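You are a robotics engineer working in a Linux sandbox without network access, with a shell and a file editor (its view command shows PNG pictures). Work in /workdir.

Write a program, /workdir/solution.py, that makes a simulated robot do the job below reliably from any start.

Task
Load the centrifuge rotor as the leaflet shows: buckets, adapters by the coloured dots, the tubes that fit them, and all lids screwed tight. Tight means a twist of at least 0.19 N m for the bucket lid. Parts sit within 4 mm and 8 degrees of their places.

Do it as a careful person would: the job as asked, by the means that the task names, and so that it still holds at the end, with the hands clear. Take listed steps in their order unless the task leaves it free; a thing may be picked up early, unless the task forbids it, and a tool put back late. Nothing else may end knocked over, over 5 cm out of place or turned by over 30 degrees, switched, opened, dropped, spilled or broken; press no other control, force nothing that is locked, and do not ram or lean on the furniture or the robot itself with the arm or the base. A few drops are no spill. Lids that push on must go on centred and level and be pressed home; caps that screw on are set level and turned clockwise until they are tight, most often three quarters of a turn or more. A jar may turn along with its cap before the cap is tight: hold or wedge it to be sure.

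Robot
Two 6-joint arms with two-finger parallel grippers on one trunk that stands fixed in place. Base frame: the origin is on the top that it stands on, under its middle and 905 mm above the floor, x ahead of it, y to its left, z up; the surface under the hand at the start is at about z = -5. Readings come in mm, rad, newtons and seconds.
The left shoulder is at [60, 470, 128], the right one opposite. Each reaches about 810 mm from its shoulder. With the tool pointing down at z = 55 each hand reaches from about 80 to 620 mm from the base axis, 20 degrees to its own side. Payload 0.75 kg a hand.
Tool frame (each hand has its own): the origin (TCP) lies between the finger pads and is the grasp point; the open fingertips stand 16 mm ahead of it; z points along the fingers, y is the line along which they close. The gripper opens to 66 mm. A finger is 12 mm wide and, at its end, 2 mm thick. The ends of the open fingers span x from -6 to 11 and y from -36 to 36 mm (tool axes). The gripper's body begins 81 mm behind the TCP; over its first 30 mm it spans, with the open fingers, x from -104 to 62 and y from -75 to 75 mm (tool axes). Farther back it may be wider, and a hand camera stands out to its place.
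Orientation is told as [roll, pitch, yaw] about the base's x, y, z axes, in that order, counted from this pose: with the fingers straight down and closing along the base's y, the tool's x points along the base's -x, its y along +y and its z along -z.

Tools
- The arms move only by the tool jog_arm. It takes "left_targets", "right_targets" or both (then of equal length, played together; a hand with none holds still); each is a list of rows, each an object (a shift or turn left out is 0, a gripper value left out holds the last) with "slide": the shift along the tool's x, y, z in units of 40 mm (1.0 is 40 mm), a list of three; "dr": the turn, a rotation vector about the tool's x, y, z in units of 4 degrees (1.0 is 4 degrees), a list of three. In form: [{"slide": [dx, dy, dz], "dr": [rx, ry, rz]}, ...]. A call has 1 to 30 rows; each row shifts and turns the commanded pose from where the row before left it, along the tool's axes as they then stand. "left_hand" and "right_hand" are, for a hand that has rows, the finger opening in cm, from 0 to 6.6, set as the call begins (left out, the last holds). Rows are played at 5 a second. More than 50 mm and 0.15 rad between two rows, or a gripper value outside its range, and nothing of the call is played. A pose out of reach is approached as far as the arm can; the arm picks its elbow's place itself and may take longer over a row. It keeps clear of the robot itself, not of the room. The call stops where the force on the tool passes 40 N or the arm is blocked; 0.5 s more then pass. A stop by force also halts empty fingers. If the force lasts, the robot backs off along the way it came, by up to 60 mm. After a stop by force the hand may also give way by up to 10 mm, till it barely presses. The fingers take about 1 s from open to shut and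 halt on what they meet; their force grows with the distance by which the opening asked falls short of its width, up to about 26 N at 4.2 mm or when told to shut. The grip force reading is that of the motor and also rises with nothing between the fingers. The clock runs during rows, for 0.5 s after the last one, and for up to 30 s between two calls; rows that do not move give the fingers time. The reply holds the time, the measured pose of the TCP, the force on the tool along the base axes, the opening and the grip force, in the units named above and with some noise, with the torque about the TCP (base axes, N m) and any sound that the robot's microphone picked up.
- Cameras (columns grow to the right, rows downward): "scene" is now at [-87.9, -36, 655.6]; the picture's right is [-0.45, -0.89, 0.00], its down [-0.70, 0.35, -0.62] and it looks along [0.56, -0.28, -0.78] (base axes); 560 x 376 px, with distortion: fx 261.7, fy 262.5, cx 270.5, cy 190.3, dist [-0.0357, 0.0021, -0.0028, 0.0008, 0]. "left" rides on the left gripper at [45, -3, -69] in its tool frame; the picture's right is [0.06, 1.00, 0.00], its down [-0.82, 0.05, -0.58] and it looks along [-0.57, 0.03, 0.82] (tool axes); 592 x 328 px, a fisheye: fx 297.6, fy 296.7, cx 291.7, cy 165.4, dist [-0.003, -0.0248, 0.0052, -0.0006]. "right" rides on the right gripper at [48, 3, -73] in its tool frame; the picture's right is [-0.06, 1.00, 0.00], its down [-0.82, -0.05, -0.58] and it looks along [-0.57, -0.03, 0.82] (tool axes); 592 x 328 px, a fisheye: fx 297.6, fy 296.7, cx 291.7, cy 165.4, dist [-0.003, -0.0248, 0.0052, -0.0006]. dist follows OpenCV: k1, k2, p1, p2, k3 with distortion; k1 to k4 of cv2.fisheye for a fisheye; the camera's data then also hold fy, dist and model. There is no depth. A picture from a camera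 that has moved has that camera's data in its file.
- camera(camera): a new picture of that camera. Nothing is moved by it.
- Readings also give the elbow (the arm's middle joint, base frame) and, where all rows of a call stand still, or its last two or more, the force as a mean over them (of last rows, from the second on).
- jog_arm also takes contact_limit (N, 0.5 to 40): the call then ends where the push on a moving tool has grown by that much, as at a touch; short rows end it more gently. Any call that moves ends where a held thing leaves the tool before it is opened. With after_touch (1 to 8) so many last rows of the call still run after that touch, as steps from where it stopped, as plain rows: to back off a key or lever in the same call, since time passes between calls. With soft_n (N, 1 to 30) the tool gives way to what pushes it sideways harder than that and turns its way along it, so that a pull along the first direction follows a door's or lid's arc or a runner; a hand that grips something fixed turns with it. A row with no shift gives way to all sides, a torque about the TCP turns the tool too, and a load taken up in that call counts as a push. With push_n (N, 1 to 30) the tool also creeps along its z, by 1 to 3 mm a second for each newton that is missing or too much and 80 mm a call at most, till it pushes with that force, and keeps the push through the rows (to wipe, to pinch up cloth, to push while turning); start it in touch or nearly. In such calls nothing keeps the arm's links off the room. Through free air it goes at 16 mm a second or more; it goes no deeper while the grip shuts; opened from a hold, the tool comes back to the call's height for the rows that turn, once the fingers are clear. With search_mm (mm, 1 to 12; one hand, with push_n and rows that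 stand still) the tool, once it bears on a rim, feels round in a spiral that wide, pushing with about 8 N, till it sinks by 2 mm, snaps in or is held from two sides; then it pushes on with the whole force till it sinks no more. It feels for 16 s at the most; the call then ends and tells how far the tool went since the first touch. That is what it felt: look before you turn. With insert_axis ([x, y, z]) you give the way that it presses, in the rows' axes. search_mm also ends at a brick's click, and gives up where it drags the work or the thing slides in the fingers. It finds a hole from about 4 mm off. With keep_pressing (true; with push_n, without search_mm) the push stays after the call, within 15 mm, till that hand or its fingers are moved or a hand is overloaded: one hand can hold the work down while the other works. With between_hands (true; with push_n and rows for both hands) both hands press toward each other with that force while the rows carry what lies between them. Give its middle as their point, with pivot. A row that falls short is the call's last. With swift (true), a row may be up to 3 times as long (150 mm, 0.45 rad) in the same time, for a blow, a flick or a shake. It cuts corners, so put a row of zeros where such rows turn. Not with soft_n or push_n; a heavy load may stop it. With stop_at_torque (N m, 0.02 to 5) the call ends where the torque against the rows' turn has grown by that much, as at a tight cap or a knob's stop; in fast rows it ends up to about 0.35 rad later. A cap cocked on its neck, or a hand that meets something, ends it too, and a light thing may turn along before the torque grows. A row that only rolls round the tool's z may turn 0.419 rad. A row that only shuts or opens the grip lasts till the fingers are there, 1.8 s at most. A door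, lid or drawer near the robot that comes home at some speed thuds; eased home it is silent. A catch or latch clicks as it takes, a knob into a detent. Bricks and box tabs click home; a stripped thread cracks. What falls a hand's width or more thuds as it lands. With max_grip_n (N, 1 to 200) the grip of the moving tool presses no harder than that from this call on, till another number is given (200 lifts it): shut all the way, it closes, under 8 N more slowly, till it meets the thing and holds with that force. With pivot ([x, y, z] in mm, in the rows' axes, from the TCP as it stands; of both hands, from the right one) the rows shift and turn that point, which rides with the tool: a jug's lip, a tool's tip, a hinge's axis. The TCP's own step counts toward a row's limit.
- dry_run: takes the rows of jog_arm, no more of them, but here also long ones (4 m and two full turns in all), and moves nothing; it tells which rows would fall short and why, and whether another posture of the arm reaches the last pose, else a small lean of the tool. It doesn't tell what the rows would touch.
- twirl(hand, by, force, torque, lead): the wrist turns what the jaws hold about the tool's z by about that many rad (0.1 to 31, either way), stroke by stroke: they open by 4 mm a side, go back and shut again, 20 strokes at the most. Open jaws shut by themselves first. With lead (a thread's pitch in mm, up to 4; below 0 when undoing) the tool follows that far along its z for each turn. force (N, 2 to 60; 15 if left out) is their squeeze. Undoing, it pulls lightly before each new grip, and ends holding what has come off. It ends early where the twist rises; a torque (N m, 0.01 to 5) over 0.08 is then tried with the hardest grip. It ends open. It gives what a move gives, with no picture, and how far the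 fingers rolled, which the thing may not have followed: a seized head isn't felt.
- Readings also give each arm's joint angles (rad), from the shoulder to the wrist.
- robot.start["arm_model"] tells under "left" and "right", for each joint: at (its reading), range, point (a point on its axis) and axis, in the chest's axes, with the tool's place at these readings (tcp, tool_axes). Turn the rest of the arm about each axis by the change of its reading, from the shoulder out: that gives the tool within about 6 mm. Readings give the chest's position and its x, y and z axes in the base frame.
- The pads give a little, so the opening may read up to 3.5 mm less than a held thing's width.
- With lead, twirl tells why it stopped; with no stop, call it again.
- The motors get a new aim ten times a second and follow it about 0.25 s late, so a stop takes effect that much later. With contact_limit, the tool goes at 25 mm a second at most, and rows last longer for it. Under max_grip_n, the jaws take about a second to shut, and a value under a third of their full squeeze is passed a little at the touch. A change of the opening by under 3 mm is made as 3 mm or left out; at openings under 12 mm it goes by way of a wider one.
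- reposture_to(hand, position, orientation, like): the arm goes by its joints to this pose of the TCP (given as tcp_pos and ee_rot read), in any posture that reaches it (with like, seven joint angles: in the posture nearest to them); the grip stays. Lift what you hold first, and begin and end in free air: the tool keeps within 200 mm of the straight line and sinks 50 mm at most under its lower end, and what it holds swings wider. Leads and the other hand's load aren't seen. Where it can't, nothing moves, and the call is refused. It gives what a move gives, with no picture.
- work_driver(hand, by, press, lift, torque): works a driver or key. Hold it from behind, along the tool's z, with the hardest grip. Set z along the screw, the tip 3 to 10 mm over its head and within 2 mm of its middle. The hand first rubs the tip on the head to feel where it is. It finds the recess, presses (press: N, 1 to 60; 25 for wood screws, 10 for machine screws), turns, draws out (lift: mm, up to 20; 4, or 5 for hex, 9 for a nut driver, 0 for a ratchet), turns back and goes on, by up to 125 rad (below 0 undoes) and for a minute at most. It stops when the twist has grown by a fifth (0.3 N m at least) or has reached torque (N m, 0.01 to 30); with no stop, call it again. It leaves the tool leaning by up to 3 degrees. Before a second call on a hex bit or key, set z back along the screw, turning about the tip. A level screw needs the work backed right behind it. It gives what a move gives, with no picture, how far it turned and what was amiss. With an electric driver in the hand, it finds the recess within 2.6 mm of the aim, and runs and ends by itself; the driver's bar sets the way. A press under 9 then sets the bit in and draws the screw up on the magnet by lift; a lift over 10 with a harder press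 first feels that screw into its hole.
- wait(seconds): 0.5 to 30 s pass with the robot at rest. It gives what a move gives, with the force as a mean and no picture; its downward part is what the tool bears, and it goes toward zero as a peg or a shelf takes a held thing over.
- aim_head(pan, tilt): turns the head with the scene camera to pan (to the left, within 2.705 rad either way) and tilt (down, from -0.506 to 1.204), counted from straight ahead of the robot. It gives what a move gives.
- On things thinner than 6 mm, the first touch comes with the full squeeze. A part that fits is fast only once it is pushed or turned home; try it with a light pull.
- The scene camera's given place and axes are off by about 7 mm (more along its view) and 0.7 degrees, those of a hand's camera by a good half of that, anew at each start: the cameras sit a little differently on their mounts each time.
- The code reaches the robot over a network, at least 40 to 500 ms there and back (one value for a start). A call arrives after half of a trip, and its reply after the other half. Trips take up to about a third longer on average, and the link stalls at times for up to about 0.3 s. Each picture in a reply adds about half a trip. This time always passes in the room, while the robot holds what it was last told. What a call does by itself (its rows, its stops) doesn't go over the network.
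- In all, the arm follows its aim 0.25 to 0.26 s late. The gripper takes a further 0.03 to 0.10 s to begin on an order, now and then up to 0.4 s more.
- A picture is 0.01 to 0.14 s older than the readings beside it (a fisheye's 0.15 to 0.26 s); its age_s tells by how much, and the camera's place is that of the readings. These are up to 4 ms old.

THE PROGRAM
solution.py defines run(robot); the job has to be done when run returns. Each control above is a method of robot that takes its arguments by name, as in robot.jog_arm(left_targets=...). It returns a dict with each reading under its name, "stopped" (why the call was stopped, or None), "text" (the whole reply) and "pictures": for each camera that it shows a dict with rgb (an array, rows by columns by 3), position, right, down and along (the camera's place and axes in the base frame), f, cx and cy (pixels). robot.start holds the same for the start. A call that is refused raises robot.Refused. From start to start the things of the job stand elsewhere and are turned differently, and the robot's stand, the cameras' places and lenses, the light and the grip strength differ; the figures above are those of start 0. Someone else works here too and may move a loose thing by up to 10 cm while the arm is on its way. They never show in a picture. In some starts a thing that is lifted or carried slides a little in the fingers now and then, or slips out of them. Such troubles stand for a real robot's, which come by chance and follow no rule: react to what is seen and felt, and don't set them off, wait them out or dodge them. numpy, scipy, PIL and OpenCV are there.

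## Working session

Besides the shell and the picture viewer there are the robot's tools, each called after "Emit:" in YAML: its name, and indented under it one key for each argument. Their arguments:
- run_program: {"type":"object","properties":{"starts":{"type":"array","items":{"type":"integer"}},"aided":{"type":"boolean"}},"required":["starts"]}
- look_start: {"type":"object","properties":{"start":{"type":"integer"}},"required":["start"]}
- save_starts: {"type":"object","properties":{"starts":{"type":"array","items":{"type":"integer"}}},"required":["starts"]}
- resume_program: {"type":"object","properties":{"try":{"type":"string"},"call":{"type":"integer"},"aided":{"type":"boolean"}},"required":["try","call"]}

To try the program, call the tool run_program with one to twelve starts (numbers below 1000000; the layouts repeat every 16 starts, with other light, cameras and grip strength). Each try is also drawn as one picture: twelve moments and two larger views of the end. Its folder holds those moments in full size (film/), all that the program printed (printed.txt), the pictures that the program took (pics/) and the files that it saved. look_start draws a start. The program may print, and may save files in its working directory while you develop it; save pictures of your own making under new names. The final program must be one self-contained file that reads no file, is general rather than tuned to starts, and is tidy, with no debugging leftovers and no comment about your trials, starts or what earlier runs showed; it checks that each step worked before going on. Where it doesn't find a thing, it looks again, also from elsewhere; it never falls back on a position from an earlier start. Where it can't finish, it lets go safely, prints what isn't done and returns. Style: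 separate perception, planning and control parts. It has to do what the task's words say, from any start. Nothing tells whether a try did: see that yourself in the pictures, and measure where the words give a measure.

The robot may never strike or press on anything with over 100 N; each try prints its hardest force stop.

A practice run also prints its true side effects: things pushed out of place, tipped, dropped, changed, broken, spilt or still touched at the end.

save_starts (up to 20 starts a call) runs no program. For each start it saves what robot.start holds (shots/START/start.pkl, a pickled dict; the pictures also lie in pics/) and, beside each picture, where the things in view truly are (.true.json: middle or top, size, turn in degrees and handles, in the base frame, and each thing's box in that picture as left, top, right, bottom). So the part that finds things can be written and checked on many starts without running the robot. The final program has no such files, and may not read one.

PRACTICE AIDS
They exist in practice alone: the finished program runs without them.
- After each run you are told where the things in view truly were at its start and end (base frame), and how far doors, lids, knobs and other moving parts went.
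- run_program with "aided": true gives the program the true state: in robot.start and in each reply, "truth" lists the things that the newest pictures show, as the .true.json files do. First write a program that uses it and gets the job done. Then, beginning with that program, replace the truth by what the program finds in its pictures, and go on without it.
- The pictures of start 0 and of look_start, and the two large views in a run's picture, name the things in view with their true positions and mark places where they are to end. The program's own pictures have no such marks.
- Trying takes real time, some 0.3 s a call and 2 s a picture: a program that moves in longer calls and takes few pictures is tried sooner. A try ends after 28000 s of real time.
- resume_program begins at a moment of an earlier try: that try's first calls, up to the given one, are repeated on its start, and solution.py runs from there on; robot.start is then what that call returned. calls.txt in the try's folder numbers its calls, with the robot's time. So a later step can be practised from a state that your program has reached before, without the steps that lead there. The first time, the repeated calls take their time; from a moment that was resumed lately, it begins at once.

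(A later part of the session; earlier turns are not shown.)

Emit:
run_program:
  starts: [0,2,3,6,7,8,10,11,12,13,14,15]
  aided: true

```text
start 0: the program ran to its end; ended at 539 s after 240 calls; force stops 0; side effects: none; picture: runs/018_start0/film.png
truly, at the start (base frame, mm): rotor bucket middle [300.0, -81.0, 38.0], turned 5.0 degrees; tube adapter middle [268.0, -420.0, 44.0], turned -85.0 degrees; wide culture tube middle [249.0, -592.0, 60.0], turned -85.0 degrees; rotor bucket middle [292.0, 19.0, 38.0], turned 5.0 degrees; tube adapter middle [358.0, -412.0, 44.0], turned -85.0 degrees; slim culture tube middle [311.0, -587.0, 60.0], turned -85.0 degrees; rotor bucket middle [390.0, -73.0, 38.0], turned 5.0 degrees; tube adapter middle [364.0, -492.0, 44.0], turned -85.0 degrees; wide culture tube middle [434.0, -577.0, 60.0], turned -85.0 degrees; rotor bucket middle [382.0, 26.0, 38.0], turned 5.0 degrees; tube adapter middle [274.0, -499.0, 44.0], turned -85.0 degrees; slim culture tube middle [372.0, -582.0, 60.0], turned -85.0 degrees; bucket lid middle [211.0, -88.0, 30.0], turned -85.0 degrees; bucket lid middle [203.0, 7.0, 30.0], turned -85.0 degrees; bucket lid middle [240.0, 105.0, 30.0], turned -85.0 degrees; bucket lid middle [330.0, 112.0, 30.0], turned -85.0 degrees
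truly, at the end (base frame, mm): rotor bucket middle [271.0, -303.0, 50.0], turned 50.0 degrees; tube adapter middle [268.0, -420.0, 44.0], turned -85.0 degrees; wide culture tube middle [249.0, -592.0, 60.0], turned -85.0 degrees; rotor bucket middle [323.0, -125.0, 25.0], turned 99.0 degrees; tube adapter middle [358.0, -412.0, 44.0], turned -85.0 degrees; slim culture tube middle [311.0, -587.0, 60.0], turned -85.0 degrees; rotor bucket middle [359.0, -199.0, 50.0], turned -131.0 degrees; tube adapter middle [364.0, -492.0, 44.0], turned -85.0 degrees; wide culture tube middle [434.0, -576.0, 60.0], turned -85.0 degrees; rotor bucket middle [263.0, -206.0, 50.0], turned -42.0 degrees; tube adapter middle [274.0, -499.0, 44.0], turned -85.0 degrees; slim culture tube middle [372.0, -582.0, 60.0], turned -85.0 degrees; bucket lid middle [217.0, -366.0, 30.0], turned -161.0 degrees; bucket lid middle [203.0, 7.0, 30.0], turned -85.0 degrees; bucket lid middle [240.0, 105.0, 30.0], turned -85.0 degrees; bucket lid middle [330.0, 112.0, 30.0], turned -85.0 degrees
65 DEVDROP bucket [ 293.5 -154.3   89.3] 0.0
65 the right arm stopped: stopped in row 1: the held thing left
238 no part for the next step can be brought to the rotor
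Not done, because no part for the next step can be brought to the rotor: place 1 lacks its bucket, blue adapter, wide tube, lid; place 2 lacks its yellow adapter, slim tube, lid; place 3 lacks its blue adapter, wide tube, lid; place 4 lacks its yellow adapter, slim tube, lid
calls 240 wall 647

start 2: the program ran to its end; ended at 780 s after 426 calls; force stops 0; side effects: none; picture: runs/018_start2/film.png
truly, at the start (base frame, mm): rotor bucket middle [330.0, -72.0, 33.0], turned 7.0 degrees; tube adapter middle [312.0, -412.0, 39.0], turned -83.0 degrees; wide culture tube middle [301.0, -585.0, 56.0], turned -83.0 degrees; rotor bucket middle [318.0, 27.0, 33.0], turned 7.0 degrees; tube adapter middle [402.0, -401.0, 39.0], turned -83.0 degrees; slim culture tube middle [362.0, -577.0, 56.0], turned -83.0 degrees; rotor bucket middle [420.0, -61.0, 33.0], turned 7.0 degrees; tube adapter middle [412.0, -480.0, 39.0], turned -83.0 degrees; wide culture tube middle [485.0, -562.0, 56.0], turned -83.0 degrees; rotor bucket middle [407.0, 38.0, 33.0], turned 7.0 degrees; tube adapter middle [322.0, -491.0, 39.0], turned -83.0 degrees; slim culture tube middle [424.0, -569.0, 56.0], turned -83.0 degrees; bucket lid middle [241.0, -83.0, 25.0], turned -83.0 degrees; bucket lid middle [229.0, 11.0, 25.0], turned -83.0 degrees; bucket lid middle [262.0, 111.0, 25.0], turned -83.0 degrees; bucket lid middle [351.0, 122.0, 25.0], turned -83.0 degrees
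truly, at the end (base frame, mm): rotor bucket middle [393.0, -186.0, 45.0], turned 52.0 degrees; tube adapter middle [298.0, -198.0, 55.0], turned -45.0 degrees; wide culture tube middle [298.0, -198.0, 74.0], turned -1.0 degrees; rotor bucket middle [404.0, -283.0, 45.0], turned -38.0 degrees; tube adapter middle [393.0, -187.0, 55.0], turned -62.0 degrees; slim culture tube middle [392.0, -187.0, 74.0], turned -33.0 degrees; rotor bucket middle [309.0, -294.0, 45.0], turned 52.0 degrees; tube adapter middle [404.0, -282.0, 55.0], turned -13.0 degrees; wide culture tube middle [404.0, -283.0, 74.0], turned -49.0 degrees; rotor bucket middle [298.0, -197.0, 45.0], turned -38.0 degrees; tube adapter middle [309.0, -294.0, 55.0], turned -45.0 degrees; slim culture tube middle [361.0, -533.0, 3.0], turned -83.0 degrees; bucket lid middle [241.0, -83.0, 25.0], turned -83.0 degrees; bucket lid middle [229.0, 11.0, 25.0], turned -83.0 degrees; bucket lid middle [262.0, 111.0, 25.0], turned -83.0 degrees; bucket lid middle [351.0, 122.0, 25.0], turned -83.0 degrees
66 DEVDROP bucket [408.2 -95.8  91. ] 0.0
66 the right arm stopped: stopped in row 1: the held thing left
212 heard: thud
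214 DEVDROP blue adapter [ 413.5 -459.2   99.7] 0.0
214 the right arm stopped: stopped in row 1: the held thing left
386 heard: thud
388 DEVDROP slim tube [ 406.  -312.6  149.8] 0.0
388 the right arm stopped: stopped in row 1: the held thing left
424 no part for the next step can be brought to the rotor
Not done, because no part for the next step can be brought to the rotor: place 1 lacks its lid; place 2 lacks its lid; place 3 lacks its lid; place 4 lacks its slim tube, lid
calls 426 wall 899

start 3: the program ran to its end; ended at 1226 s after 586 calls; force stops 0; side effects: none; picture: runs/018_start3/film.png
truly, at the start (base frame, mm): rotor bucket middle [311.0, -169.0, 42.0], turned 7.0 degrees; tube adapter middle [294.0, -509.0, 48.0], turned -83.0 degrees; wide culture tube middle [282.0, -682.0, 65.0], turned -83.0 degrees; rotor bucket middle [298.0, -70.0, 42.0], turned 7.0 degrees; tube adapter middle [383.0, -498.0, 48.0], turned -83.0 degrees; slim culture tube middle [344.0, -674.0, 65.0], turned -83.0 degrees; rotor bucket middle [400.0, -158.0, 42.0], turned 7.0 degrees; tube adapter middle [393.0, -577.0, 48.0], turned -83.0 degrees; wide culture tube middle [467.0, -658.0, 65.0], turned -83.0 degrees; rotor bucket middle [388.0, -59.0, 42.0], turned 7.0 degrees; tube adapter middle [304.0, -588.0, 48.0], turned -83.0 degrees; slim culture tube middle [405.0, -666.0, 65.0], turned -83.0 degrees; bucket lid middle [222.0, -180.0, 34.0], turned -83.0 degrees; bucket lid middle [210.0, -86.0, 34.0], turned -83.0 degrees; bucket lid middle [242.0, 14.0, 34.0], turned -83.0 degrees; bucket lid middle [332.0, 25.0, 34.0], turned -83.0 degrees
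truly, at the end (base frame, mm): rotor bucket middle [375.0, -283.0, 54.0], turned 51.0 degrees; tube adapter middle [280.0, -295.0, 64.0], turned -35.0 degrees; wide culture tube middle [388.0, -377.0, 83.0], turned -15.0 degrees; rotor bucket middle [388.0, -378.0, 54.0], turned -39.0 degrees; tube adapter middle [375.0, -283.0, 64.0], turned -46.0 degrees; slim culture tube middle [292.0, -392.0, 83.0], turned -33.0 degrees; rotor bucket middle [281.0, -294.0, 54.0], turned -39.0 degrees; tube adapter middle [387.0, -378.0, 64.0], turned -42.0 degrees; wide culture tube middle [279.0, -295.0, 83.0], turned -25.0 degrees; rotor bucket middle [292.0, -391.0, 54.0], turned 52.0 degrees; tube adapter middle [293.0, -392.0, 64.0], turned -31.0 degrees; slim culture tube middle [374.0, -283.0, 83.0], turned -16.0 degrees; bucket lid middle [292.0, -391.0, 115.0], turned 43.0 degrees; bucket lid middle [388.0, -378.0, 115.0], turned 130.0 degrees; bucket lid middle [375.0, -283.0, 115.0], turned 157.0 degrees; bucket lid middle [281.0, -294.0, 115.0], turned 162.0 degrees
63 heard: thud
65 DEVDROP bucket [380.8 -71.4  86.6] 0.0
65 the right arm stopped: stopped in row 1: the held thing left
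113 heard: thud
115 DEVDROP bucket [ 314.7 -175.4   89.8] 0.0
115 the right arm stopped: stopped in row 1: the held thing left
221 heard: thud
223 DEVDROP blue adapter [ 387.3 -454.6  100.2] 0.0
223 the right arm stopped: stopped in row 1: the held thing left
401 DEVDROP lid [ 248.8 -268.3  150.3] 0.0
401 the right arm stopped: stopped in row 1: the held thing left
The rotor is loaded and all four lids are tight.
calls 586 wall 1512

start 6: the program ran to its end; ended at 645 s after 310 calls; force stops 0; side effects: none; picture: runs/018_start6/film.png
truly, at the start (base frame, mm): rotor bucket middle [329.0, 213.0, 35.0], turned -8.0 degrees; tube adapter middle [224.0, -111.0, 41.0], turned -98.0 degrees; wide culture tube middle [169.0, -275.0, 57.0], turned -98.0 degrees; rotor bucket middle [342.0, 312.0, 35.0], turned -8.0 degrees; tube adapter middle [314.0, -123.0, 41.0], turned -98.0 degrees; slim culture tube middle [230.0, -283.0, 57.0], turned -98.0 degrees; rotor bucket middle [418.0, 201.0, 35.0], turned -8.0 degrees; tube adapter middle [303.0, -202.0, 41.0], turned -98.0 degrees; wide culture tube middle [353.0, -300.0, 57.0], turned -98.0 degrees; rotor bucket middle [431.0, 300.0, 35.0], turned -8.0 degrees; tube adapter middle [214.0, -190.0, 41.0], turned -98.0 degrees; slim culture tube middle [292.0, -292.0, 57.0], turned -98.0 degrees; bucket lid middle [240.0, 225.0, 27.0], turned -98.0 degrees; bucket lid middle [252.0, 319.0, 27.0], turned -98.0 degrees; bucket lid middle [310.0, 407.0, 27.0], turned -98.0 degrees; bucket lid middle [399.0, 395.0, 27.0], turned -98.0 degrees
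truly, at the end (base frame, mm): rotor bucket middle [347.0, -10.0, 47.0], turned -53.0 degrees; tube adapter middle [167.0, -158.0, 21.0], turned -127.0 degrees; wide culture tube middle [169.0, -275.0, 57.0], turned -98.0 degrees; rotor bucket middle [266.0, 99.0, 47.0], turned -53.0 degrees; tube adapter middle [314.0, -123.0, 41.0], turned -98.0 degrees; slim culture tube middle [230.0, -283.0, 57.0], turned -98.0 degrees; rotor bucket middle [361.0, 85.0, 47.0], turned 37.0 degrees; tube adapter middle [303.0, -202.0, 41.0], turned -98.0 degrees; wide culture tube middle [353.0, -300.0, 57.0], turned -98.0 degrees; rotor bucket middle [253.0, 3.0, 47.0], turned 37.0 degrees; tube adapter middle [184.0, -27.0, 41.0], turned -83.0 degrees; slim culture tube middle [292.0, -292.0, 57.0], turned -98.0 degrees; bucket lid middle [240.0, 225.0, 27.0], turned -98.0 degrees; bucket lid middle [252.0, 319.0, 27.0], turned -98.0 degrees; bucket lid middle [310.0, 407.0, 27.0], turned -98.0 degrees; bucket lid middle [399.0, 395.0, 27.0], turned -98.0 degrees
197 DEVDROP blue adapter [237.7 -38.2 100.2] 0.0
197 the left arm stopped: stopped in row 1: the held thing left 
308 a blue adapter is not found
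Not done, because a blue adapter is not found: place 1 lacks its blue adapter, wide tube, lid; place 2 lacks its yellow adapter, slim tube, lid; place 3 lacks its blue adapter, wide tube, lid; place 4 lacks its yellow adapter, slim tube, lid
calls 310 wall 718

start 7: the program ran to its end; ended at 1435 s after 666 calls; force stops 2, the hardest at 40 N; side effects: none; picture: runs/018_start7/film.png
truly, at the start (base frame, mm): rotor bucket middle [292.0, -83.0, 34.0], turned 4.0 degrees; tube adapter middle [257.0, -422.0, 40.0], turned -86.0 degrees; wide culture tube middle [236.0, -594.0, 56.0], turned -86.0 degrees; rotor bucket middle [284.0, 17.0, 34.0], turned 4.0 degrees; tube adapter middle [346.0, -415.0, 40.0], turned -86.0 degrees; slim culture tube middle [298.0, -589.0, 56.0], turned -86.0 degrees; rotor bucket middle [382.0, -77.0, 34.0], turned 4.0 degrees; tube adapter middle [352.0, -495.0, 40.0], turned -86.0 degrees; wide culture tube middle [422.0, -580.0, 56.0], turned -86.0 degrees; rotor bucket middle [374.0, 23.0, 34.0], turned 4.0 degrees; tube adapter middle [262.0, -501.0, 40.0], turned -86.0 degrees; slim culture tube middle [360.0, -585.0, 56.0], turned -86.0 degrees; bucket lid middle [202.0, -90.0, 26.0], turned -86.0 degrees; bucket lid middle [195.0, 5.0, 26.0], turned -86.0 degrees; bucket lid middle [233.0, 103.0, 26.0], turned -86.0 degrees; bucket lid middle [323.0, 110.0, 26.0], turned -86.0 degrees
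truly, at the end (base frame, mm): rotor bucket middle [350.0, -201.0, 46.0], turned 48.0 degrees; tube adapter middle [356.0, -296.0, 56.0], turned -70.0 degrees; wide culture tube middle [255.0, -206.0, 74.0], turned -6.0 degrees; rotor bucket middle [356.0, -296.0, 46.0], turned -41.0 degrees; tube adapter middle [261.0, -305.0, 56.0], turned -71.0 degrees; slim culture tube middle [350.0, -202.0, 74.0], turned -7.0 degrees; rotor bucket middle [262.0, -305.0, 46.0], turned 48.0 degrees; tube adapter middle [254.0, -206.0, 56.0], turned -36.0 degrees; wide culture tube middle [356.0, -296.0, 74.0], turned -95.0 degrees; rotor bucket middle [254.0, -206.0, 46.0], turned -41.0 degrees; tube adapter middle [350.0, -202.0, 56.0], turned -21.0 degrees; slim culture tube middle [262.0, -304.0, 74.0], turned -43.0 degrees; bucket lid middle [356.0, -296.0, 107.0], turned 133.0 degrees; bucket lid middle [350.0, -201.0, 107.0], turned -100.0 degrees; bucket lid middle [244.0, 91.0, 23.0], turned -63.0 degrees; bucket lid middle [262.0, -305.0, 107.0], turned 74.0 degrees
160 DEVDROP yellow adapter [ 350.6 -313.   102. ] 41.1
160 the right arm stopped: stopped in row 1: the held thing left
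320 heard: thud
322 DEVDROP wide tube [ 374.6 -353.5  122. ] 0.0
322 the right arm stopped: stopped in row 1: the held thing left
387 DEVDROP lid [ 302.8 -189.3  152.3] 0.0
387 the right arm stopped: stopped in row 1: the held thing left
423 the fingers do not get round the lid
430 the left arm stopped: stopped in row 5 (left hand): the forc
441 the right arm stopped: stopped in row 10 (right hand): the f
642 there is no free way for the left arm
646 there is no free way for the right arm
648 there is no free way for the right arm
652 there is no free way for the left arm
654 there is no free way for the left arm
658 there is no free way for the right arm
660 there is no free way for the right arm
664 there is no free way for the left arm
Not done, because there is no free way for the left arm: place 3 lacks its lid
calls 666 wall 1710

start 8: the program ran to its end; ended at 1542 s after 780 calls; force stops 0; side effects: none; picture: runs/018_start8/film.png
truly, at the start (base frame, mm): rotor bucket middle [312.0, 104.0, 39.0], turned 2.0 degrees; tube adapter middle [267.0, -234.0, 45.0], turned -88.0 degrees; wide culture tube middle [241.0, -405.0, 62.0], turned -88.0 degrees; rotor bucket middle [308.0, 204.0, 39.0], turned 2.0 degrees; tube adapter middle [357.0, -230.0, 45.0], turned -88.0 degrees; slim culture tube middle [303.0, -402.0, 62.0], turned -88.0 degrees; rotor bucket middle [402.0, 108.0, 39.0], turned 2.0 degrees; tube adapter middle [360.0, -310.0, 45.0], turned -88.0 degrees; wide culture tube middle [427.0, -397.0, 62.0], turned -88.0 degrees; rotor bucket middle [398.0, 207.0, 39.0], turned 2.0 degrees; tube adapter middle [270.0, -314.0, 45.0], turned -88.0 degrees; slim culture tube middle [365.0, -400.0, 62.0], turned -88.0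 degrees; bucket lid middle [222.0, 100.0, 31.0], turned -88.0 degrees; bucket lid middle [218.0, 195.0, 31.0], turned -88.0 degrees; bucket lid middle [259.0, 292.0, 31.0], turned -88.0 degrees; bucket lid middle [349.0, 295.0, 31.0], turned -88.0 degrees
truly, at the end (base frame, mm): rotor bucket middle [371.0, -111.0, 51.0], turned -42.0 degrees; tube adapter middle [270.0, -20.0, 61.0], turned -71.0 degrees; wide culture tube middle [372.0, -111.0, 80.0], turned -58.0 degrees; rotor bucket middle [365.0, -15.0, 51.0], turned 47.0 degrees; tube adapter middle [366.0, -14.0, 61.0], turned -71.0 degrees; slim culture tube middle [365.0, -15.0, 80.0], turned -41.0 degrees; rotor bucket middle [271.0, -19.0, 51.0], turned -43.0 degrees; tube adapter middle [371.0, -111.0, 61.0], turned 122.0 degrees; wide culture tube middle [270.0, -20.0, 80.0], turned -41.0 degrees; rotor bucket middle [274.0, -115.0, 51.0], turned -133.0 degrees; tube adapter middle [274.0, -115.0, 61.0], turned -55.0 degrees; slim culture tube middle [274.0, -115.0, 80.0], turned -41.0 degrees; bucket lid middle [365.0, -15.0, 112.0], turned 132.0 degrees; bucket lid middle [270.0, -19.0, 112.0], turned 126.0 degrees; bucket lid middle [371.0, -111.0, 112.0], turned -77.0 degrees; bucket lid middle [274.0, -115.0, 112.0], turned -91.0 degrees
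161 DROP bucket from [314.1  99.8  65.5] hand x [-0.8 -0.5]
161 heard: thud
161 the right arm stopped: stopped in row 9 (right hand): the he
306 heard: thud
308 DEVDROP blue adapter [ 343.8 -256.    99.1] 0.0
308 the right arm stopped: stopped in row 1: the held thing left
498 DROP wide tube from [ 243.4 -407.    61.2] hand x [-1.  -0.2]
498 the right arm stopped: stopped in row 10 (right hand): the h
The rotor is loaded and all four lids are tight.
calls 780 wall 1836

start 10: the program ran to its end; ended at 779 s after 411 calls; force stops 0; side effects: none; picture: runs/018_start10/film.png
truly, at the start (base frame, mm): rotor bucket middle [295.0, 200.0, 40.0], turned -9.0 degrees; tube adapter middle [183.0, -122.0, 46.0], turned -99.0 degrees; wide culture tube middle [124.0, -284.0, 62.0], turned -99.0 degrees; rotor bucket middle [311.0, 298.0, 40.0], turned -9.0 degrees; tube adapter middle [272.0, -136.0, 46.0], turned -99.0 degrees; slim culture tube middle [185.0, -294.0, 62.0], turned -99.0 degrees; rotor bucket middle [384.0, 185.0, 40.0], turned -9.0 degrees; tube adapter middle [260.0, -215.0, 46.0], turned -99.0 degrees; wide culture tube middle [308.0, -314.0, 62.0], turned -99.0 degrees; rotor bucket middle [400.0, 284.0, 40.0], turned -9.0 degrees; tube adapter middle [171.0, -201.0, 46.0], turned -99.0 degrees; slim culture tube middle [246.0, -304.0, 62.0], turned -99.0 degrees; bucket lid middle [207.0, 214.0, 32.0], turned -99.0 degrees; bucket lid middle [221.0, 308.0, 32.0], turned -99.0 degrees; bucket lid middle [281.0, 394.0, 32.0], turned -99.0 degrees; bucket lid middle [370.0, 380.0, 32.0], turned -99.0 degrees
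truly, at the end (base frame, mm): rotor bucket middle [308.0, -23.0, 52.0], turned -54.0 degrees; tube adapter middle [228.0, 88.0, 62.0], turned -109.0 degrees; wide culture tube middle [124.0, -284.0, 62.0], turned -99.0 degrees; rotor bucket middle [325.0, 71.0, 52.0], turned 36.0 degrees; tube adapter middle [215.0, -8.0, 62.0], turned -94.0 degrees; slim culture tube middle [185.0, -294.0, 62.0], turned -99.0 degrees; rotor bucket middle [214.0, -9.0, 52.0], turned 36.0 degrees; tube adapter middle [309.0, -23.0, 62.0], turned -78.0 degrees; wide culture tube middle [275.0, -1.0, 83.0], turned 153.0 degrees; rotor bucket middle [229.0, 88.0, 52.0], turned -54.0 degrees; tube adapter middle [326.0, 71.0, 62.0], turned -108.0 degrees; slim culture tube middle [326.0, 72.0, 80.0], turned -78.0 degrees; bucket lid middle [207.0, 214.0, 32.0], turned -99.0 degrees; bucket lid middle [222.0, 308.0, 32.0], turned -99.0 degrees; bucket lid middle [281.0, 394.0, 32.0], turned -99.0 degrees; bucket lid middle [370.0, 380.0, 32.0], turned -99.0 degrees
269 there is no free way for the left arm
271 there is no free way for the left arm
273 there is no free way for the left arm
275 there is no free way for the left arm
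276 there is no free way for the left arm
277 there is no free way for the left arm
342 DEVDROP wide tube [241.3   9.2 118.3] 0.0
342 the right arm stopped: stopped in row 1: the held thing left
409 a wide tube is not found
Not done, because a wide tube is not found: place 1 lacks its wide tube, lid; place 2 lacks its lid; place 3 lacks its wide tube, lid; place 4 lacks its slim tube, lid
calls 411 wall 877

start 11: the program ran to its end; ended at 1851 s after 826 calls; force stops 2, the hardest at 55 N; side effects: none; picture: runs/018_start11/film.png
truly, at the start (base frame, mm): rotor bucket middle [322.0, -113.0, 34.0], turned 0.0 degrees; tube adapter middle [261.0, -448.0, 40.0], turned -90.0 degrees; wide culture tube middle [228.0, -618.0, 56.0], turned -90.0 degrees; rotor bucket middle [322.0, -13.0, 34.0], turned 0.0 degrees; tube adapter middle [351.0, -448.0, 40.0], turned -90.0 degrees; slim culture tube middle [290.0, -618.0, 56.0], turned -90.0 degrees; rotor bucket middle [412.0, -113.0, 34.0], turned 0.0 degrees; tube adapter middle [351.0, -528.0, 40.0], turned -90.0 degrees; wide culture tube middle [414.0, -618.0, 56.0], turned -90.0 degrees; rotor bucket middle [412.0, -13.0, 34.0], turned 0.0 degrees; tube adapter middle [261.0, -528.0, 40.0], turned -90.0 degrees; slim culture tube middle [352.0, -618.0, 56.0], turned -90.0 degrees; bucket lid middle [232.0, -113.0, 26.0], turned -90.0 degrees; bucket lid middle [232.0, -18.0, 26.0], turned -90.0 degrees; bucket lid middle [278.0, 77.0, 26.0], turned -90.0 degrees; bucket lid middle [368.0, 77.0, 26.0], turned -90.0 degrees
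truly, at the end (base frame, mm): rotor bucket middle [275.0, -332.0, 46.0], turned 45.0 degrees; tube adapter middle [272.0, -235.0, 56.0], turned -45.0 degrees; wide culture tube middle [371.0, -332.0, 74.0], turned -15.0 degrees; rotor bucket middle [273.0, -235.0, 46.0], turned -45.0 degrees; tube adapter middle [275.0, -331.0, 56.0], turned -60.0 degrees; slim culture tube middle [309.0, -448.0, 4.0], turned -26.0 degrees; rotor bucket middle [370.0, -234.0, 46.0], turned 45.0 degrees; tube adapter middle [372.0, -331.0, 56.0], turned -46.0 degrees; wide culture tube middle [418.0, -414.0, 9.0], turned 143.0 degrees; rotor bucket middle [371.0, -331.0, 46.0], turned -46.0 degrees; tube adapter middle [370.0, -234.0, 56.0], turned -45.0 degrees; slim culture tube middle [369.0, -234.0, 74.0], turned -27.0 degrees; bucket lid middle [232.0, -113.0, 26.0], turned -90.0 degrees; bucket lid middle [232.0, -18.0, 26.0], turned -90.0 degrees; bucket lid middle [278.0, 77.0, 26.0], turned -90.0 degrees; bucket lid middle [368.0, 77.0, 26.0], turned -90.0 degrees
294 heard: thud
296 DEVDROP slim tube [ 316.4 -516.2   82.9] 0.0
296 the right arm stopped: stopped in row 1: the held thing left
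324 the fingers missed the slim tube
343 the fingers missed the slim tube
360 the fingers missed the slim tube
381 the fingers missed the slim tube
402 the fingers missed the slim tube
410 the right arm stopped: stopped in row 8 (right hand): the fo
435 the fingers missed the slim tube
456 the fingers missed the slim tube
475 the fingers missed the slim tube
498 the fingers missed the slim tube
517 the fingers missed the slim tube
536 the fingers missed the slim tube
555 the fingers missed the slim tube
572 the fingers missed the slim tube
594 the fingers missed the slim tube
602 the right arm stopped: stopped in row 11 (right hand): the f
621 the fingers missed the slim tube
640 the fingers missed the slim tube
687 heard: thud
689 DEVDROP wide tube [ 352.7 -437.3   98.8] 0.0
689 the right arm stopped: stopped in row 1: the held thing left
708 the fingers missed the wide tube
725 the fingers missed the wide tube
742 the fingers missed the wide tube
759 the fingers missed the wide tube
778 the fingers missed the wide tube
824 a wide tube is not found
Not done, because a wide tube is not found: place 1 lacks its lid; place 2 lacks its lid; place 3 lacks its wide tube, lid; place 4 lacks its slim tube, lid
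calls 826 wall 1857

start 12: the program ran to its end; ended at 1532 s after 598 calls; force stops 0; side effects: none; picture: runs/018_start12/film.png
truly, at the start (base frame, mm): rotor bucket middle [302.0, -71.0, 39.0], turned 11.0 degrees; tube adapter middle [304.0, -412.0, 45.0], turned -79.0 degrees; wide culture tube middle [302.0, -585.0, 62.0], turned -79.0 degrees; rotor bucket middle [283.0, 27.0, 39.0], turned 11.0 degrees; tube adapter middle [392.0, -395.0, 45.0], turned -79.0 degrees; slim culture tube middle [363.0, -574.0, 62.0], turned -79.0 degrees; rotor bucket middle [390.0, -55.0, 39.0], turned 11.0 degrees; tube adapter middle [407.0, -474.0, 45.0], turned -79.0 degrees; wide culture tube middle [485.0, -551.0, 62.0], turned -79.0 degrees; rotor bucket middle [372.0, 43.0, 39.0], turned 11.0 degrees; tube adapter middle [318.0, -490.0, 45.0], turned -79.0 degrees; slim culture tube middle [424.0, -562.0, 62.0], turned -79.0 degrees; bucket lid middle [213.0, -88.0, 31.0], turned -79.0 degrees; bucket lid middle [196.0, 6.0, 31.0], turned -79.0 degrees; bucket lid middle [223.0, 107.0, 31.0], turned -79.0 degrees; bucket lid middle [311.0, 124.0, 31.0], turned -79.0 degrees
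truly, at the end (base frame, mm): rotor bucket middle [294.0, -293.0, 51.0], turned 55.0 degrees; tube adapter middle [389.0, -277.0, 61.0], turned -69.0 degrees; wide culture tube middle [276.0, -197.0, 80.0], turned -156.0 degrees; rotor bucket middle [277.0, -198.0, 51.0], turned -35.0 degrees; tube adapter middle [294.0, -293.0, 61.0], turned -57.0 degrees; slim culture tube middle [363.0, -574.0, 62.0], turned -79.0 degrees; rotor bucket middle [370.0, -181.0, 51.0], turned 56.0 degrees; tube adapter middle [277.0, -198.0, 61.0], turned -21.0 degrees; wide culture tube middle [485.0, -551.0, 62.0], turned -79.0 degrees; rotor bucket middle [389.0, -278.0, 51.0], turned -35.0 degrees; tube adapter middle [370.0, -181.0, 61.0], turned -39.0 degrees; slim culture tube middle [424.0, -562.0, 62.0], turned -79.0 degrees; bucket lid middle [213.0, -88.0, 31.0], turned -79.0 degrees; bucket lid middle [196.0, 6.0, 31.0], turned -79.0 degrees; bucket lid middle [223.0, 107.0, 31.0], turned -79.0 degrees; bucket lid middle [311.0, 124.0, 31.0], turned -79.0 degrees
87 DROP bucket from [393.  -57.4  63.9] hand x [-0. -1.]
87 the right arm stopped: stopped in row 11 (right hand): the h
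282 DEVDROP wide tube [ 328.9 -484.3   89.9] 0.0
282 the right arm stopped: stopped in row 1: the held thing left
584 there is no free way for the right arm
586 there is no free way for the right arm
588 there is no free way for the right arm
590 there is no free way for the right arm
592 there is no free way for the right arm
594 there is no free way for the right arm
596 there is no free way for the right arm
598 there is no free way for the right arm
Not done, because there is no free way for the right arm: place 1 lacks its wide tube, lid; place 2 lacks its slim tube, lid; place 3 lacks its lid; place 4 lacks its slim tube, lid
calls 598 wall 1569

start 13: the program ran to its end; ended at 2305 s after 899 calls; force stops 5, the hardest at 54 N; side effects: none; picture: runs/018_start13/film.png
truly, at the start (base frame, mm): rotor bucket middle [274.0, -157.0, 34.0], turned 8.0 degrees; tube adapter middle [264.0, -498.0, 40.0], turned -82.0 degrees; wide culture tube middle [256.0, -671.0, 57.0], turned -82.0 degrees; rotor bucket middle [260.0, -59.0, 34.0], turned 8.0 degrees; tube adapter middle [353.0, -485.0, 40.0], turned -82.0 degrees; slim culture tube middle [317.0, -662.0, 57.0], turned -82.0 degrees; rotor bucket middle [363.0, -144.0, 34.0], turned 8.0 degrees; tube adapter middle [364.0, -564.0, 40.0], turned -82.0 degrees; wide culture tube middle [440.0, -643.0, 57.0], turned -82.0 degrees; rotor bucket middle [349.0, -45.0, 34.0], turned 8.0 degrees; tube adapter middle [275.0, -577.0, 40.0], turned -82.0 degrees; slim culture tube middle [379.0, -653.0, 57.0], turned -82.0 degrees; bucket lid middle [185.0, -171.0, 26.0], turned -82.0 degrees; bucket lid middle [171.0, -77.0, 26.0], turned -82.0 degrees; bucket lid middle [202.0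, 24.0, 26.0], turned -82.0 degrees; bucket lid middle [291.0, 37.0, 26.0], turned -82.0 degrees
truly, at the end (base frame, mm): rotor bucket middle [340.0, -270.0, 46.0], turned 53.0 degrees; tube adapter middle [354.0, -367.0, 56.0], turned -44.0 degrees; wide culture tube middle [245.0, -284.0, 75.0], turned -4.0 degrees; rotor bucket middle [354.0, -367.0, 46.0], turned -37.0 degrees; tube adapter middle [341.0, -270.0, 56.0], turned -44.0 degrees; slim culture tube middle [260.0, -380.0, 75.0], turned -15.0 degrees; rotor bucket middle [260.0, -380.0, 46.0], turned 53.0 degrees; tube adapter middle [244.0, -284.0, 56.0], turned -29.0 degrees; wide culture tube middle [355.0, -367.0, 75.0], turned -27.0 degrees; rotor bucket middle [245.0, -284.0, 46.0], turned -37.0 degrees; tube adapter middle [261.0, -380.0, 56.0], turned -28.0 degrees; slim culture tube middle [341.0, -270.0, 75.0], turned -15.0 degrees; bucket lid middle [185.0, -168.0, 26.0], turned -76.0 degrees; bucket lid middle [302.0, -320.0, 95.0], turned -40.0 degrees; bucket lid middle [346.0, -131.0, 24.0], turned -3.0 degrees; bucket lid middle [291.0, 37.0, 26.0], turned -82.0 degrees
81 DROP bucket from [ 273.9 -156.6   39.2] hand x [-0.6 -0.8]
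81 the right arm stopped: stopped in row 6 (right hand): the he
351 DEVDROP lid [ 298.9 -279.6  151.3] 0.0
351 the right arm stopped: stopped in row 1: the held thing left
426 DEVDROP lid [ 306.8 -246.5  150.4] 0.0
426 the right arm stopped: stopped in row 1: the held thing left
505 the right arm stopped: stopped in row 6 (right hand): the fo
512 the right arm stopped: stopped in row 6 (right hand): the fo
519 the right arm stopped: stopped in row 6 (right hand): the fo
526 the right arm stopped: stopped in row 6 (right hand): the fo
533 the right arm stopped: stopped in row 5 (right hand): the fo
Not done, because too many steps have gone wrong: place 1 lacks its lid; place 2 lacks its lid; place 3 lacks its lid; place 4 lacks its lid
calls 899 wall 2695

start 14: the program ran to its end; ended at 2578 s after 879 calls; force stops 0; side effects: none; picture: runs/018_start14/film.png
truly, at the start (base frame, mm): rotor bucket middle [302.0, -75.0, 42.0], turned 3.0 degrees; tube adapter middle [258.0, -412.0, 48.0], turned -87.0 degrees; wide culture tube middle [234.0, -584.0, 64.0], turned -87.0 degrees; rotor bucket middle [297.0, 25.0, 42.0], turned 3.0 degrees; tube adapter middle [348.0, -408.0, 48.0], turned -87.0 degrees; slim culture tube middle [296.0, -581.0, 64.0], turned -87.0 degrees; rotor bucket middle [392.0, -70.0, 42.0], turned 3.0 degrees; tube adapter middle [352.0, -488.0, 48.0], turned -87.0 degrees; wide culture tube middle [420.0, -574.0, 64.0], turned -87.0 degrees; rotor bucket middle [387.0, 30.0, 42.0], turned 3.0 degrees; tube adapter middle [262.0, -492.0, 48.0], turned -87.0 degrees; slim culture tube middle [358.0, -577.0, 64.0], turned -87.0 degrees; bucket lid middle [212.0, -79.0, 34.0], turned -87.0 degrees; bucket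 lid middle [207.0, 16.0, 34.0], turned -87.0 degrees; bucket lid middle [247.0, 113.0, 34.0], turned -87.0 degrees; bucket lid middle [337.0, 117.0, 34.0], turned -87.0 degrees
truly, at the end (base frame, mm): rotor bucket middle [266.0, -294.0, 54.0], turned 47.0 degrees; tube adapter middle [261.0, -198.0, 64.0], turned -53.0 degrees; wide culture tube middle [363.0, -288.0, 82.0], turned -25.0 degrees; rotor bucket middle [261.0, -198.0, 54.0], turned -43.0 degrees; tube adapter middle [265.0, -294.0, 64.0], turned -67.0 degrees; slim culture tube middle [358.0, -192.0, 82.0], turned -11.0 degrees; rotor bucket middle [357.0, -193.0, 54.0], turned 47.0 degrees; tube adapter middle [362.0, -289.0, 64.0], turned -55.0 degrees; wide culture tube middle [260.0, -198.0, 82.0], turned -25.0 degrees; rotor bucket middle [363.0, -288.0, 54.0], turned -43.0 degrees; tube adapter middle [357.0, -192.0, 64.0], turned -39.0 degrees; slim culture tube middle [266.0, -294.0, 82.0], turned -44.0 degrees; bucket lid middle [414.0, -321.0, 39.0], turned 63.0 degrees; bucket lid middle [363.0, -288.0, 115.0], turned 28.0 degrees; bucket lid middle [357.0, -193.0, 115.0], turned 132.0 degrees; bucket lid middle [266.0, -294.0, 115.0], turned 120.0 degrees
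351 DEVDROP lid [ 313.4 -177.3  154.2] 0.0
351 the right arm stopped: stopped in row 1: the held thing left
401 the lid is not where it was
529 the lid is not where it was
597 DEVDROP lid [ 264.8 -145.7  152.5] 0.0
597 the right arm stopped: stopped in row 1: the held thing left
623 the lid does not pass over the tube
651 the lid does not pass over the tube
877 no part for the next step can be brought to the rotor
Not done, because no part for the next step can be brought to the rotor: place 3 lacks its lid
calls 879 wall 2912

start 15: the program ran to its end; ended at 1073 s after 503 calls; force stops 0; side effects: none; picture: runs/018_start15/film.png
truly, at the start (base frame, mm): rotor bucket middle [309.0, -65.0, 33.0], turned 10.0 degrees; tube adapter middle [310.0, -405.0, 39.0], turned -80.0 degrees; wide culture tube middle [307.0, -578.0, 56.0], turned -80.0 degrees; rotor bucket middle [291.0, 34.0, 33.0], turned 10.0 degrees; tube adapter middle [398.0, -389.0, 39.0], turned -80.0 degrees; slim culture tube middle [368.0, -567.0, 56.0], turned -80.0 degrees; rotor bucket middle [398.0, -49.0, 33.0], turned 10.0 degrees; tube adapter middle [412.0, -468.0, 39.0], turned -80.0 degrees; wide culture tube middle [490.0, -545.0, 56.0], turned -80.0 degrees; rotor bucket middle [380.0, 50.0, 33.0], turned 10.0 degrees; tube adapter middle [324.0, -484.0, 39.0], turned -80.0 degrees; slim culture tube middle [429.0, -556.0, 56.0], turned -80.0 degrees; bucket lid middle [221.0, -81.0, 25.0], turned -80.0 degrees; bucket lid middle [204.0, 13.0, 25.0], turned -80.0 degrees; bucket lid middle [231.0, 114.0, 25.0], turned -80.0 degrees; bucket lid middle [320.0, 130.0, 25.0], turned -80.0 degrees
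truly, at the end (base frame, mm): rotor bucket middle [378.0, -176.0, 45.0], turned 55.0 degrees; tube adapter middle [396.0, -271.0, 55.0], turned -69.0 degrees; wide culture tube middle [396.0, -272.0, 74.0], turned -25.0 degrees; rotor bucket middle [396.0, -271.0, 45.0], turned 145.0 degrees; tube adapter middle [303.0, -288.0, 55.0], turned -55.0 degrees; slim culture tube middle [303.0, -288.0, 74.0], turned -26.0 degrees; rotor bucket middle [302.0, -288.0, 45.0], turned 55.0 degrees; tube adapter middle [285.0, -194.0, 55.0], turned -24.0 degrees; wide culture tube middle [285.0, -193.0, 74.0], turned -12.0 degrees; rotor bucket middle [285.0, -193.0, 45.0], turned -35.0 degrees; tube adapter middle [378.0, -176.0, 55.0], turned -38.0 degrees; slim culture tube middle [379.0, -176.0, 74.0], turned -5.0 degrees; bucket lid middle [221.0, -80.0, 25.0], turned -79.0 degrees; bucket lid middle [239.0, -140.0, 25.0], turned -177.0 degrees; bucket lid middle [231.0, 114.0, 25.0], turned -80.0 degrees; bucket lid middle [320.0, 130.0, 25.0], turned -80.0 degrees
314 heard: thud
316 DEVDROP slim tube [ 348.7 -379.   113.7] 0.0
316 the right arm stopped: stopped in row 1: the held thing left
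334 the fingers missed the slim tube
424 heard: thud
426 DEVDROP lid [ 266.8 -171.9  152.4] 0.0
426 the right arm stopped: stopped in row 1: the held thing left
501 a lid is not found
Not done, because a lid is not found: place 1 lacks its lid; place 2 lacks its lid; place 3 lacks its lid; place 4 lacks its lid
calls 503 wall 1138
```

```bash
cd /workdir
cat dev/tr.sh; dev/tr.sh 018_start10 255 285 | cut -c1-200
```

```text
#!/bin/bash
# tr.sh RUN FROM TO : compact trace
awk -v a=$2 -v b=$3 '$1>=a && $1<=b' /workdir/runs/$1/trace.txt | sed -E 's/ +/ /g; s/\[ /[/g; s/ \]/]/g; s/ sag \[.*//; s/est-true/e-t/; s/ q6 -?[0-9]+//' | sed -E '/obs [0-9]/ s/ (bu|li|bl|ye|wi|sl) [0-9.]+//g' | cut -c1-200
 255 go r 5 [168.6 -201.1 91.] err [-2. 0.8 -1.8] [0. -0.2 0.2] F [2. 2. 5.7] Tz 0.04 w 61.9
 256 go r 1 [170.7 -201.5 92.6] err [-0. 0.4 -0.2] [0.1 0.4 -0.] F [-2.7 -4.7 -1.7] Tz 0.01 w 61.9
 258 go r 4 [170.4 -201.8 114.4] err [-0.4 -0.7 -3.3] [-0.4 0.1 0.1] F [-0.9 0.3 -10.9] Tz 0.07 w 42.1 foot 21.6 e-t [-0.5 -2.8 -0.4] tilt 0.4/0 yaw -99
 259 obs 98 ro 0.89 ye* 1.00
 259 yellow adapter moved [0.3 -0.4 -0.2] [-0.2 -0.2 0.] at [169.7 -205.5 21.4] e-t [-0.4 -3. -0.6] tilt 0.6/0 yaw -99
 259 > set_down
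 260 go r 9 [144.5 -52.2 115.3] err [-2.2 1.2 0.3] [-0.2 -0. 0.1] F [-2. -13.2 -4.] Tz 0.04 w 42.1 foot 22.3 e-t [-0.2 -3.2 -1.7] tilt 0.2/0 yaw -98
 261 obs 99 ro 0.86 ye* 0.97
 261 yellow adapter moved [0.2 0.3 0.4] [0.1 -0.1 0.] at [144. -55.1 22.7] e-t [-0.1 -3. -1.3] tilt 0.1/0 yaw -98
 262 go r 3 [147.2 -52.6 101.2] err [0.4 0.7 0.4] [0.3 -0.1 0.3] F [0.4 3.3 5.4] Tz 0.02 w 42.1 foot 8.4 e-t [-0.5 -3.3 -0.6] tilt 0.3/0 yaw -98
 263 go r 2 [146.8 -51.9 92.5] err [0.1 1.4 0.6] [0.6 -0. 0.3] F [0.6 5.9 9.3] Tz 0.10 w 42.1 foot -0.4 e-t [-0.9 -2.3 -1.4] tilt 0.6/0 yaw -98
 265 go r 6 [147.1 -53.9 138.2] err [-0.5 -1.3 1.8] [0.6 -0.1 0.4] F [0. -1.1 -7.6] Tz 0.01 w 62.1
 266 obs 100 ro 0.88 ye* 1.00
 266 yellow adapter moved [0.2 -0.8 -0.] [0. -0. 0.] at [146.3 -54.7 -0.] e-t [0.3 -2.7 -1.] tilt 0.0/0 yaw -98
 266 > advance t=454 wall 566
 267 obs 101 ro 0.81
 268 go r 21 [241.2 -412.1 296.3] err [-0.4 1.8 1.3] [-0. -0.1 0.6] F [9.3 4.2 6.2] Tz 0.08 w 62.1
 269 go r 11 [205.3 -595.8 294.6] err [-0. -3.4 -0.4] [0.5 0.1 -0.3] F [-5.6 3.7 -8.2] Tz 0.06 w 62.1
 269 > take left yellow adapter tilt 0 cost 0.00 slot 1
 269 SETBACK there is no free way for the left arm
 269 > recover
 270 go l 4 [205.4 593.2 325.4] err [0.1 0.7 0.] [-0.1 0.3 -0.1] F [-3.9 -6.3 -11.8] Tz 0.00 w 66.0
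 270 > advance t=464 wall 574
 271 obs 102 ro 0.89
 271 > take left yellow adapter tilt 0 cost 0.00 slot 1
 271 SETBACK there is no free way for the left arm
 271 > recover
 272 go l 4 [204.7 594.5 354.6] err [-0.9 1.2 -0.9] [-0.1 -0.1 -0.] F [-3.8 -6. -11.7] Tz 0.00 w 66.0
 272 > advance t=467 wall 577
 273 obs 103 ro 0.88
 273 > take left yellow adapter tilt 0 cost 0.00 slot 1
 273 SETBACK there is no free way for the left arm
 273 > recover
 274 go l 4 [204.7 594.2 384.5] err [-0.2 -0.4 -0.1] [0. 0. -0.] F [-4.9 -4.4 -12.7] Tz -0.04 w 66.0
 274 > advance t=469 wall 580
 275 obs 104 ro 0.88
 275 > take left yellow adapter tilt 0 cost 0.00 slot 1
 275 SETBACK there is no free way for the left arm
 275 > recover
 275 > advance t=469 wall 581
 276 obs 105 ro 0.88
 276 > take left yellow adapter tilt 0 cost 0.00 slot 1
 276 SETBACK there is no free way for the left arm
 276 > recover
 276 > advance t=469 wall 583
 277 obs 106 ro 0.88
 277 > take left yellow adapter tilt 0 cost 0.00 slot 1
 277 SETBACK there is no free way for the left arm
 277 > recover
 277 > advance t=469 wall 586
 278 obs 107 ro 0.87
 279 go l 13 [240.7 411.8 296.3] err [-0.8 -2.1 1.3] [0.2 -0. 0.4] F [8.4 -2.8 9.] Tz 0.06 w 66.0
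 280 go l 11 [207.4 595.1 294.4] err [2.1 2.7 -0.6] [-0. -0.4 -0.7] F [-5. -5.8 -8.4] Tz 0.03 w 66.0
 280 > take right yellow adapter tilt 25 cost 1.56 slot 1
 281 go r 27 [142.3 -76.7 143.1] err [2.3 2.3 0.4] [0.1 -0.2 -0.2] F [1.8 0.1 2.9] Tz -0.03 w 62.1
 282 obs 108 ro 0.87 ye* 0.97
 282 yellow adapter moved [-0.1 -0.4 -0.] [0. -0. 0.] at [146.2 -55. -0.1] e-t [0.2 -3. -1.1] tilt 0.0/0 yaw -98
 283 go r 5 [143.4 -67.7 112.7] err [0.1 -1.3 -1.1] [-0. -0.1 -0.1] F [-0.1 1.7 6.3] Tz 0.03 w 62.1
 284 obs 109 ro 0.85 ye* 1.00
 284 yellow adapter moved [-0.1 0. -0.] [-0. -0. 0.] at [146.1 -55. -0.1] e-t [0.1 -3. -1.1] tilt 0.0/0 yaw -98
 285 go r 5 [145.9 -57.1 92.4] err [0.4 -0.2 -0.5] [-0.3 0.3 0.2] F [-2.1 -11.4 -0.3] Tz 0.02 w 62.1
```

```bash
cd /workdir && dev/tr.sh 018_start11 296 345 | cut -c1-230
```

```text
 296 SOUND DEVDROP slim tube [316.4 -516.2 82.9] 0.0
 296 go r 21 [318.7 -513.8 197.4] err [-57.9 -281.5 -44.1] [-0.3 -0.3 -40.2] F [0.8 1.3 -6.9] Tz -0.01 w 0.0 foot 82.9 e-t [-35.9 102.3 84.1] tilt 0.6/0 yaw -90
 296 SETBACK the right arm stopped: stopped in row 1: the held thing left the tool
 296 > recover
 298 go r 6 [317.8 -515.1 251.2] err [-1.2 -1. 8.8] [-0.4 -1.9 0.] F [2.9 1.5 -6.9] Tz -0.07 w 0.0
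 298 > advance t=590 wall 676
 299 obs 105 ro 0.83
 299 > find_again slim tube
 299 > find_on_bench slim tube
 300 go r 9 [239.6 -415.5 296.3] err [-1.9 -1.6 1.3] [-0.3 -0.6 0.1] F [8. 0.7 6.5] Tz -0.00 w 0.0
 301 go r 11 [205.7 -592.7 296.] err [0.4 -0.3 1.] [-0.4 -0.7 0.3] F [-3.5 5.5 -7.2] Tz -0.05 w 0.0
 302 obs 106 search slim tube [316.1 -515.7] [467.1 -463.7 10.8] ax [0.2 1. -0.]
 303 go r 17 [431.9 -420.7 209.6] err [0.1 -1.1 9.6] [0.5 -1.4 -1.1] F [-9.1 -1.3 14.] Tz -0.22 w 66.1
 304 obs 107 search slim tube [479.4 -413.2]
 305 go r 16 [280.4 -509.7 156.5] err [-0.3 -0.4 -3.5] [-0.3 1.3 0.8] F [0.3 0.7 4.7] Tz -0.00 w 66.1
 306 obs 108 search slim tube [316.1 -515.7] [321.4 -451.2 10.8] ax [0.3 1. -0.]
 307 go r 7 [291.7 -472.2 127.4] err [0.6 -1.5 -3.4] [0.2 0.6 0.2] F [-0.1 -0.5 5.5] Tz -0.02 w 66.1
 308 obs 109 ro 0.83 sl* 0.46
 308 slim tube moved [0.4 0.7 -0.2] [-0.5 0.1 -0.] at [304.4 -505. 10.6] e-t [-1.1 1.5 6.1] tilt 90.5/88 yaw -14
 309 go r 7 [218.7 -546.4 159.6] err [0.4 0.5 -0.4] [-0.1 0.4 0.2] F [8.7 -2.8 0.6] Tz 0.04 w 66.1
 310 obs 110 search slim tube [250.6 -562.7]
 311 go r 9 [367.8 -552.3 199.8] err [3.6 -1.8 -0.2] [-0.1 -0.4 -0.5] F [-10. 2.4 -5.7] Tz -0.03 w 66.1
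 312 obs 111 search slim tube [410.6 -562.7]
 313 go r 12 [215.1 -431.7 156.5] err [-0.6 -0.4 -3.5] [0. 0.6 0.4] F [5.1 -1.7 5.6] Tz -0.01 w 66.1
 314 obs 112 search slim tube [250.7 -422.7] [326.2 -451.6 10.8] ax [0.2 1. -0.]
 315 go r 7 [293.2 -469.4 133.1] err [-2.6 1.6 2.3] [-0.3 -0.2 0.] F [1. 1.4 5.4] Tz 0.00 w 66.1
 316 obs 113 ro 0.83 sl* 0.55
 316 slim tube moved [0.6 -1. 0.9] [-0.3 0.1 0.4] at [314.7 -508.6 11.7] e-t [3.4 -0.6 7.4] tilt 90.3/88 yaw -14
 316 > advance t=636 wall 719
 317 obs 114 ro 0.84
 317 > take right slim tube tilt 105 cost 52.68 slot [324.0, -405.0, 0]
 318 go r 11 [327.9 -448.5 74.7] err [0.5 -0.9 1.] [-0. 0.3 0.2] F [1.1 0.7 5.8] Tz 0.00 w 44.0
 319 obs 115 ro 0.81 sl* 0.62
 319 slim tube moved [1.3 0.2 -1.1] [0.5 -0.1 0.6] at [316. -508.4 10.6] e-t [4. -0.3 6.8] tilt 89.8/88 yaw -14
 320 go r 5 [329.9 -440.7 46.9] err [0.6 0.2 -0.3] [0.1 0.2 -0.1] F [0.7 -2.5 5.4] Tz -0.00 w 44.0
 321 obs 116 ro 0.75 sl* 0.62
 321 slim tube moved [-0.2 -0.3 -1.4] [0.9 -0.2 -0.1] at [315.8 -508.7 9.2] e-t [3.9 -0.6 6.4] tilt 88.8/88 yaw -14
 322 go r 6 [330.3 -435.3 19.9] err [-0.3 -1.2 -0.] [0.1 -0.2 -0.2] F [-0.1 -1.5 4.7] Tz -0.08 w 44.0
 324 SETBACK the fingers missed the slim tube
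 324 > recover
 325 go r 4 [328.4 -444.2 49.1] err [0.4 -0.7 0.9] [-0.2 -0.1 0.] F [-0.7 1.3 -7.] Tz 0.04 w 43.7
 325 > advance t=652 wall 733
 326 obs 117 ro 0.83
 326 > find_again slim tube
 326 > find_on_bench slim tube
 327 go r 17 [238.9 -415.1 294.] err [-2.6 -1.2 -1.] [-0.1 0.4 0.3] F [5.8 0.1 -0.3] Tz 0.07 w 43.7
 328 go r 11 [205.7 -591.1 293.6] err [0.4 1.3 -1.4] [-0.3 -0.3 -0.5] F [-3.2 6.7 -6.5] Tz -0.02 w 43.7
 329 obs 118 search slim tube [326.9 -452.6] [465.4 -463.2 10.8] ax [0.3 1. -0.]
 330 go r 17 [431. -420.2 209.3] err [-0.1 -0.9 9.3] [0.4 -1. -0.5] F [-7.8 -2.2 13.8] Tz -0.11 w 65.8
 331 obs 119 search slim tube [478.6 -412.9]
 332 go r 10 [291.7 -455.5 154.] err [0.7 -0.6 -6.] [-0.3 1.2 0.5] F [4.2 1.5 5.2] Tz 0.00 w 65.8
 333 obs 120 search slim tube [326.9 -452.6] [325.7 -452.1 10.8] ax [0.2 1. -0.]
 334 go r 7 [295. -472.5 129.4] err [-0.3 -1.1 -1.4] [0.1 0.2 0.] F [0.4 1. 5.9] Tz -0.02 w 65.8
 335 obs 121 ro 0.83 sl* 0.57
 335 slim tube moved [-0.6 -0.1 0.9] [-0.4 0.1 -0.2] at [312.2 -507.9 11.7] e-t [4.2 -0.2 7.3] tilt 90.4/88 yaw -18
 335 > advance t=679 wall 757
 336 obs 122 ro 0.83
 336 > take right slim tube tilt 105 cost 52.68 slot [324.0, -405.0, 0]
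 337 go r 11 [326.8 -447.8 72.3] err [0.4 -0.7 -1.3] [-0. -0. -0.2] F [0.4 -0.6 5.4] Tz 0.03 w 43.7
 338 obs 123 ro 0.79 sl* 0.65
 338 slim tube moved [0.8 -0.3 -0.3] [0.4 -0.1 0.7] at [313.1 -508.3 11.4] e-t [4.4 -0.4 7.4] tilt 90.0/88 yaw -18
 339 go r 4 [328.2 -439.3 47.7] err [0.2 1.6 0.] [-0.1 -0.1 0.] F [1. -1.9 5.7] Tz -0.05 w 43.7
 340 obs 124 ro 0.73 sl* 0.67
 340 slim tube moved [0.4 -1. 1.1] [-0.2 0. 0.4] at [313.4 -509.3 12.5] e-t [4.5 -1.3 8.3] tilt 90.2/88 yaw -18
 341 go r 6 [330. -433.9 21.7] err [0.5 0.7 0.3] [0.4 -0.2 0.3] F [0.6 -1.7 6.2] Tz 0.03 w 43.7
 343 SETBACK the fingers missed the slim tube
 343 > recover
 344 go r 4 [329.2 -441.8 49.5] err [1.5 -0.1 -0.1] [-0.1 0.1 0.3] F [1.7 0.3 -9.2] Tz 0.02 w 43.7
 344 > advance t=695 wall 770
 345 obs 125 ro 0.82
 345 > find_again slim tube
 345 > find_on_bench slim tube
```

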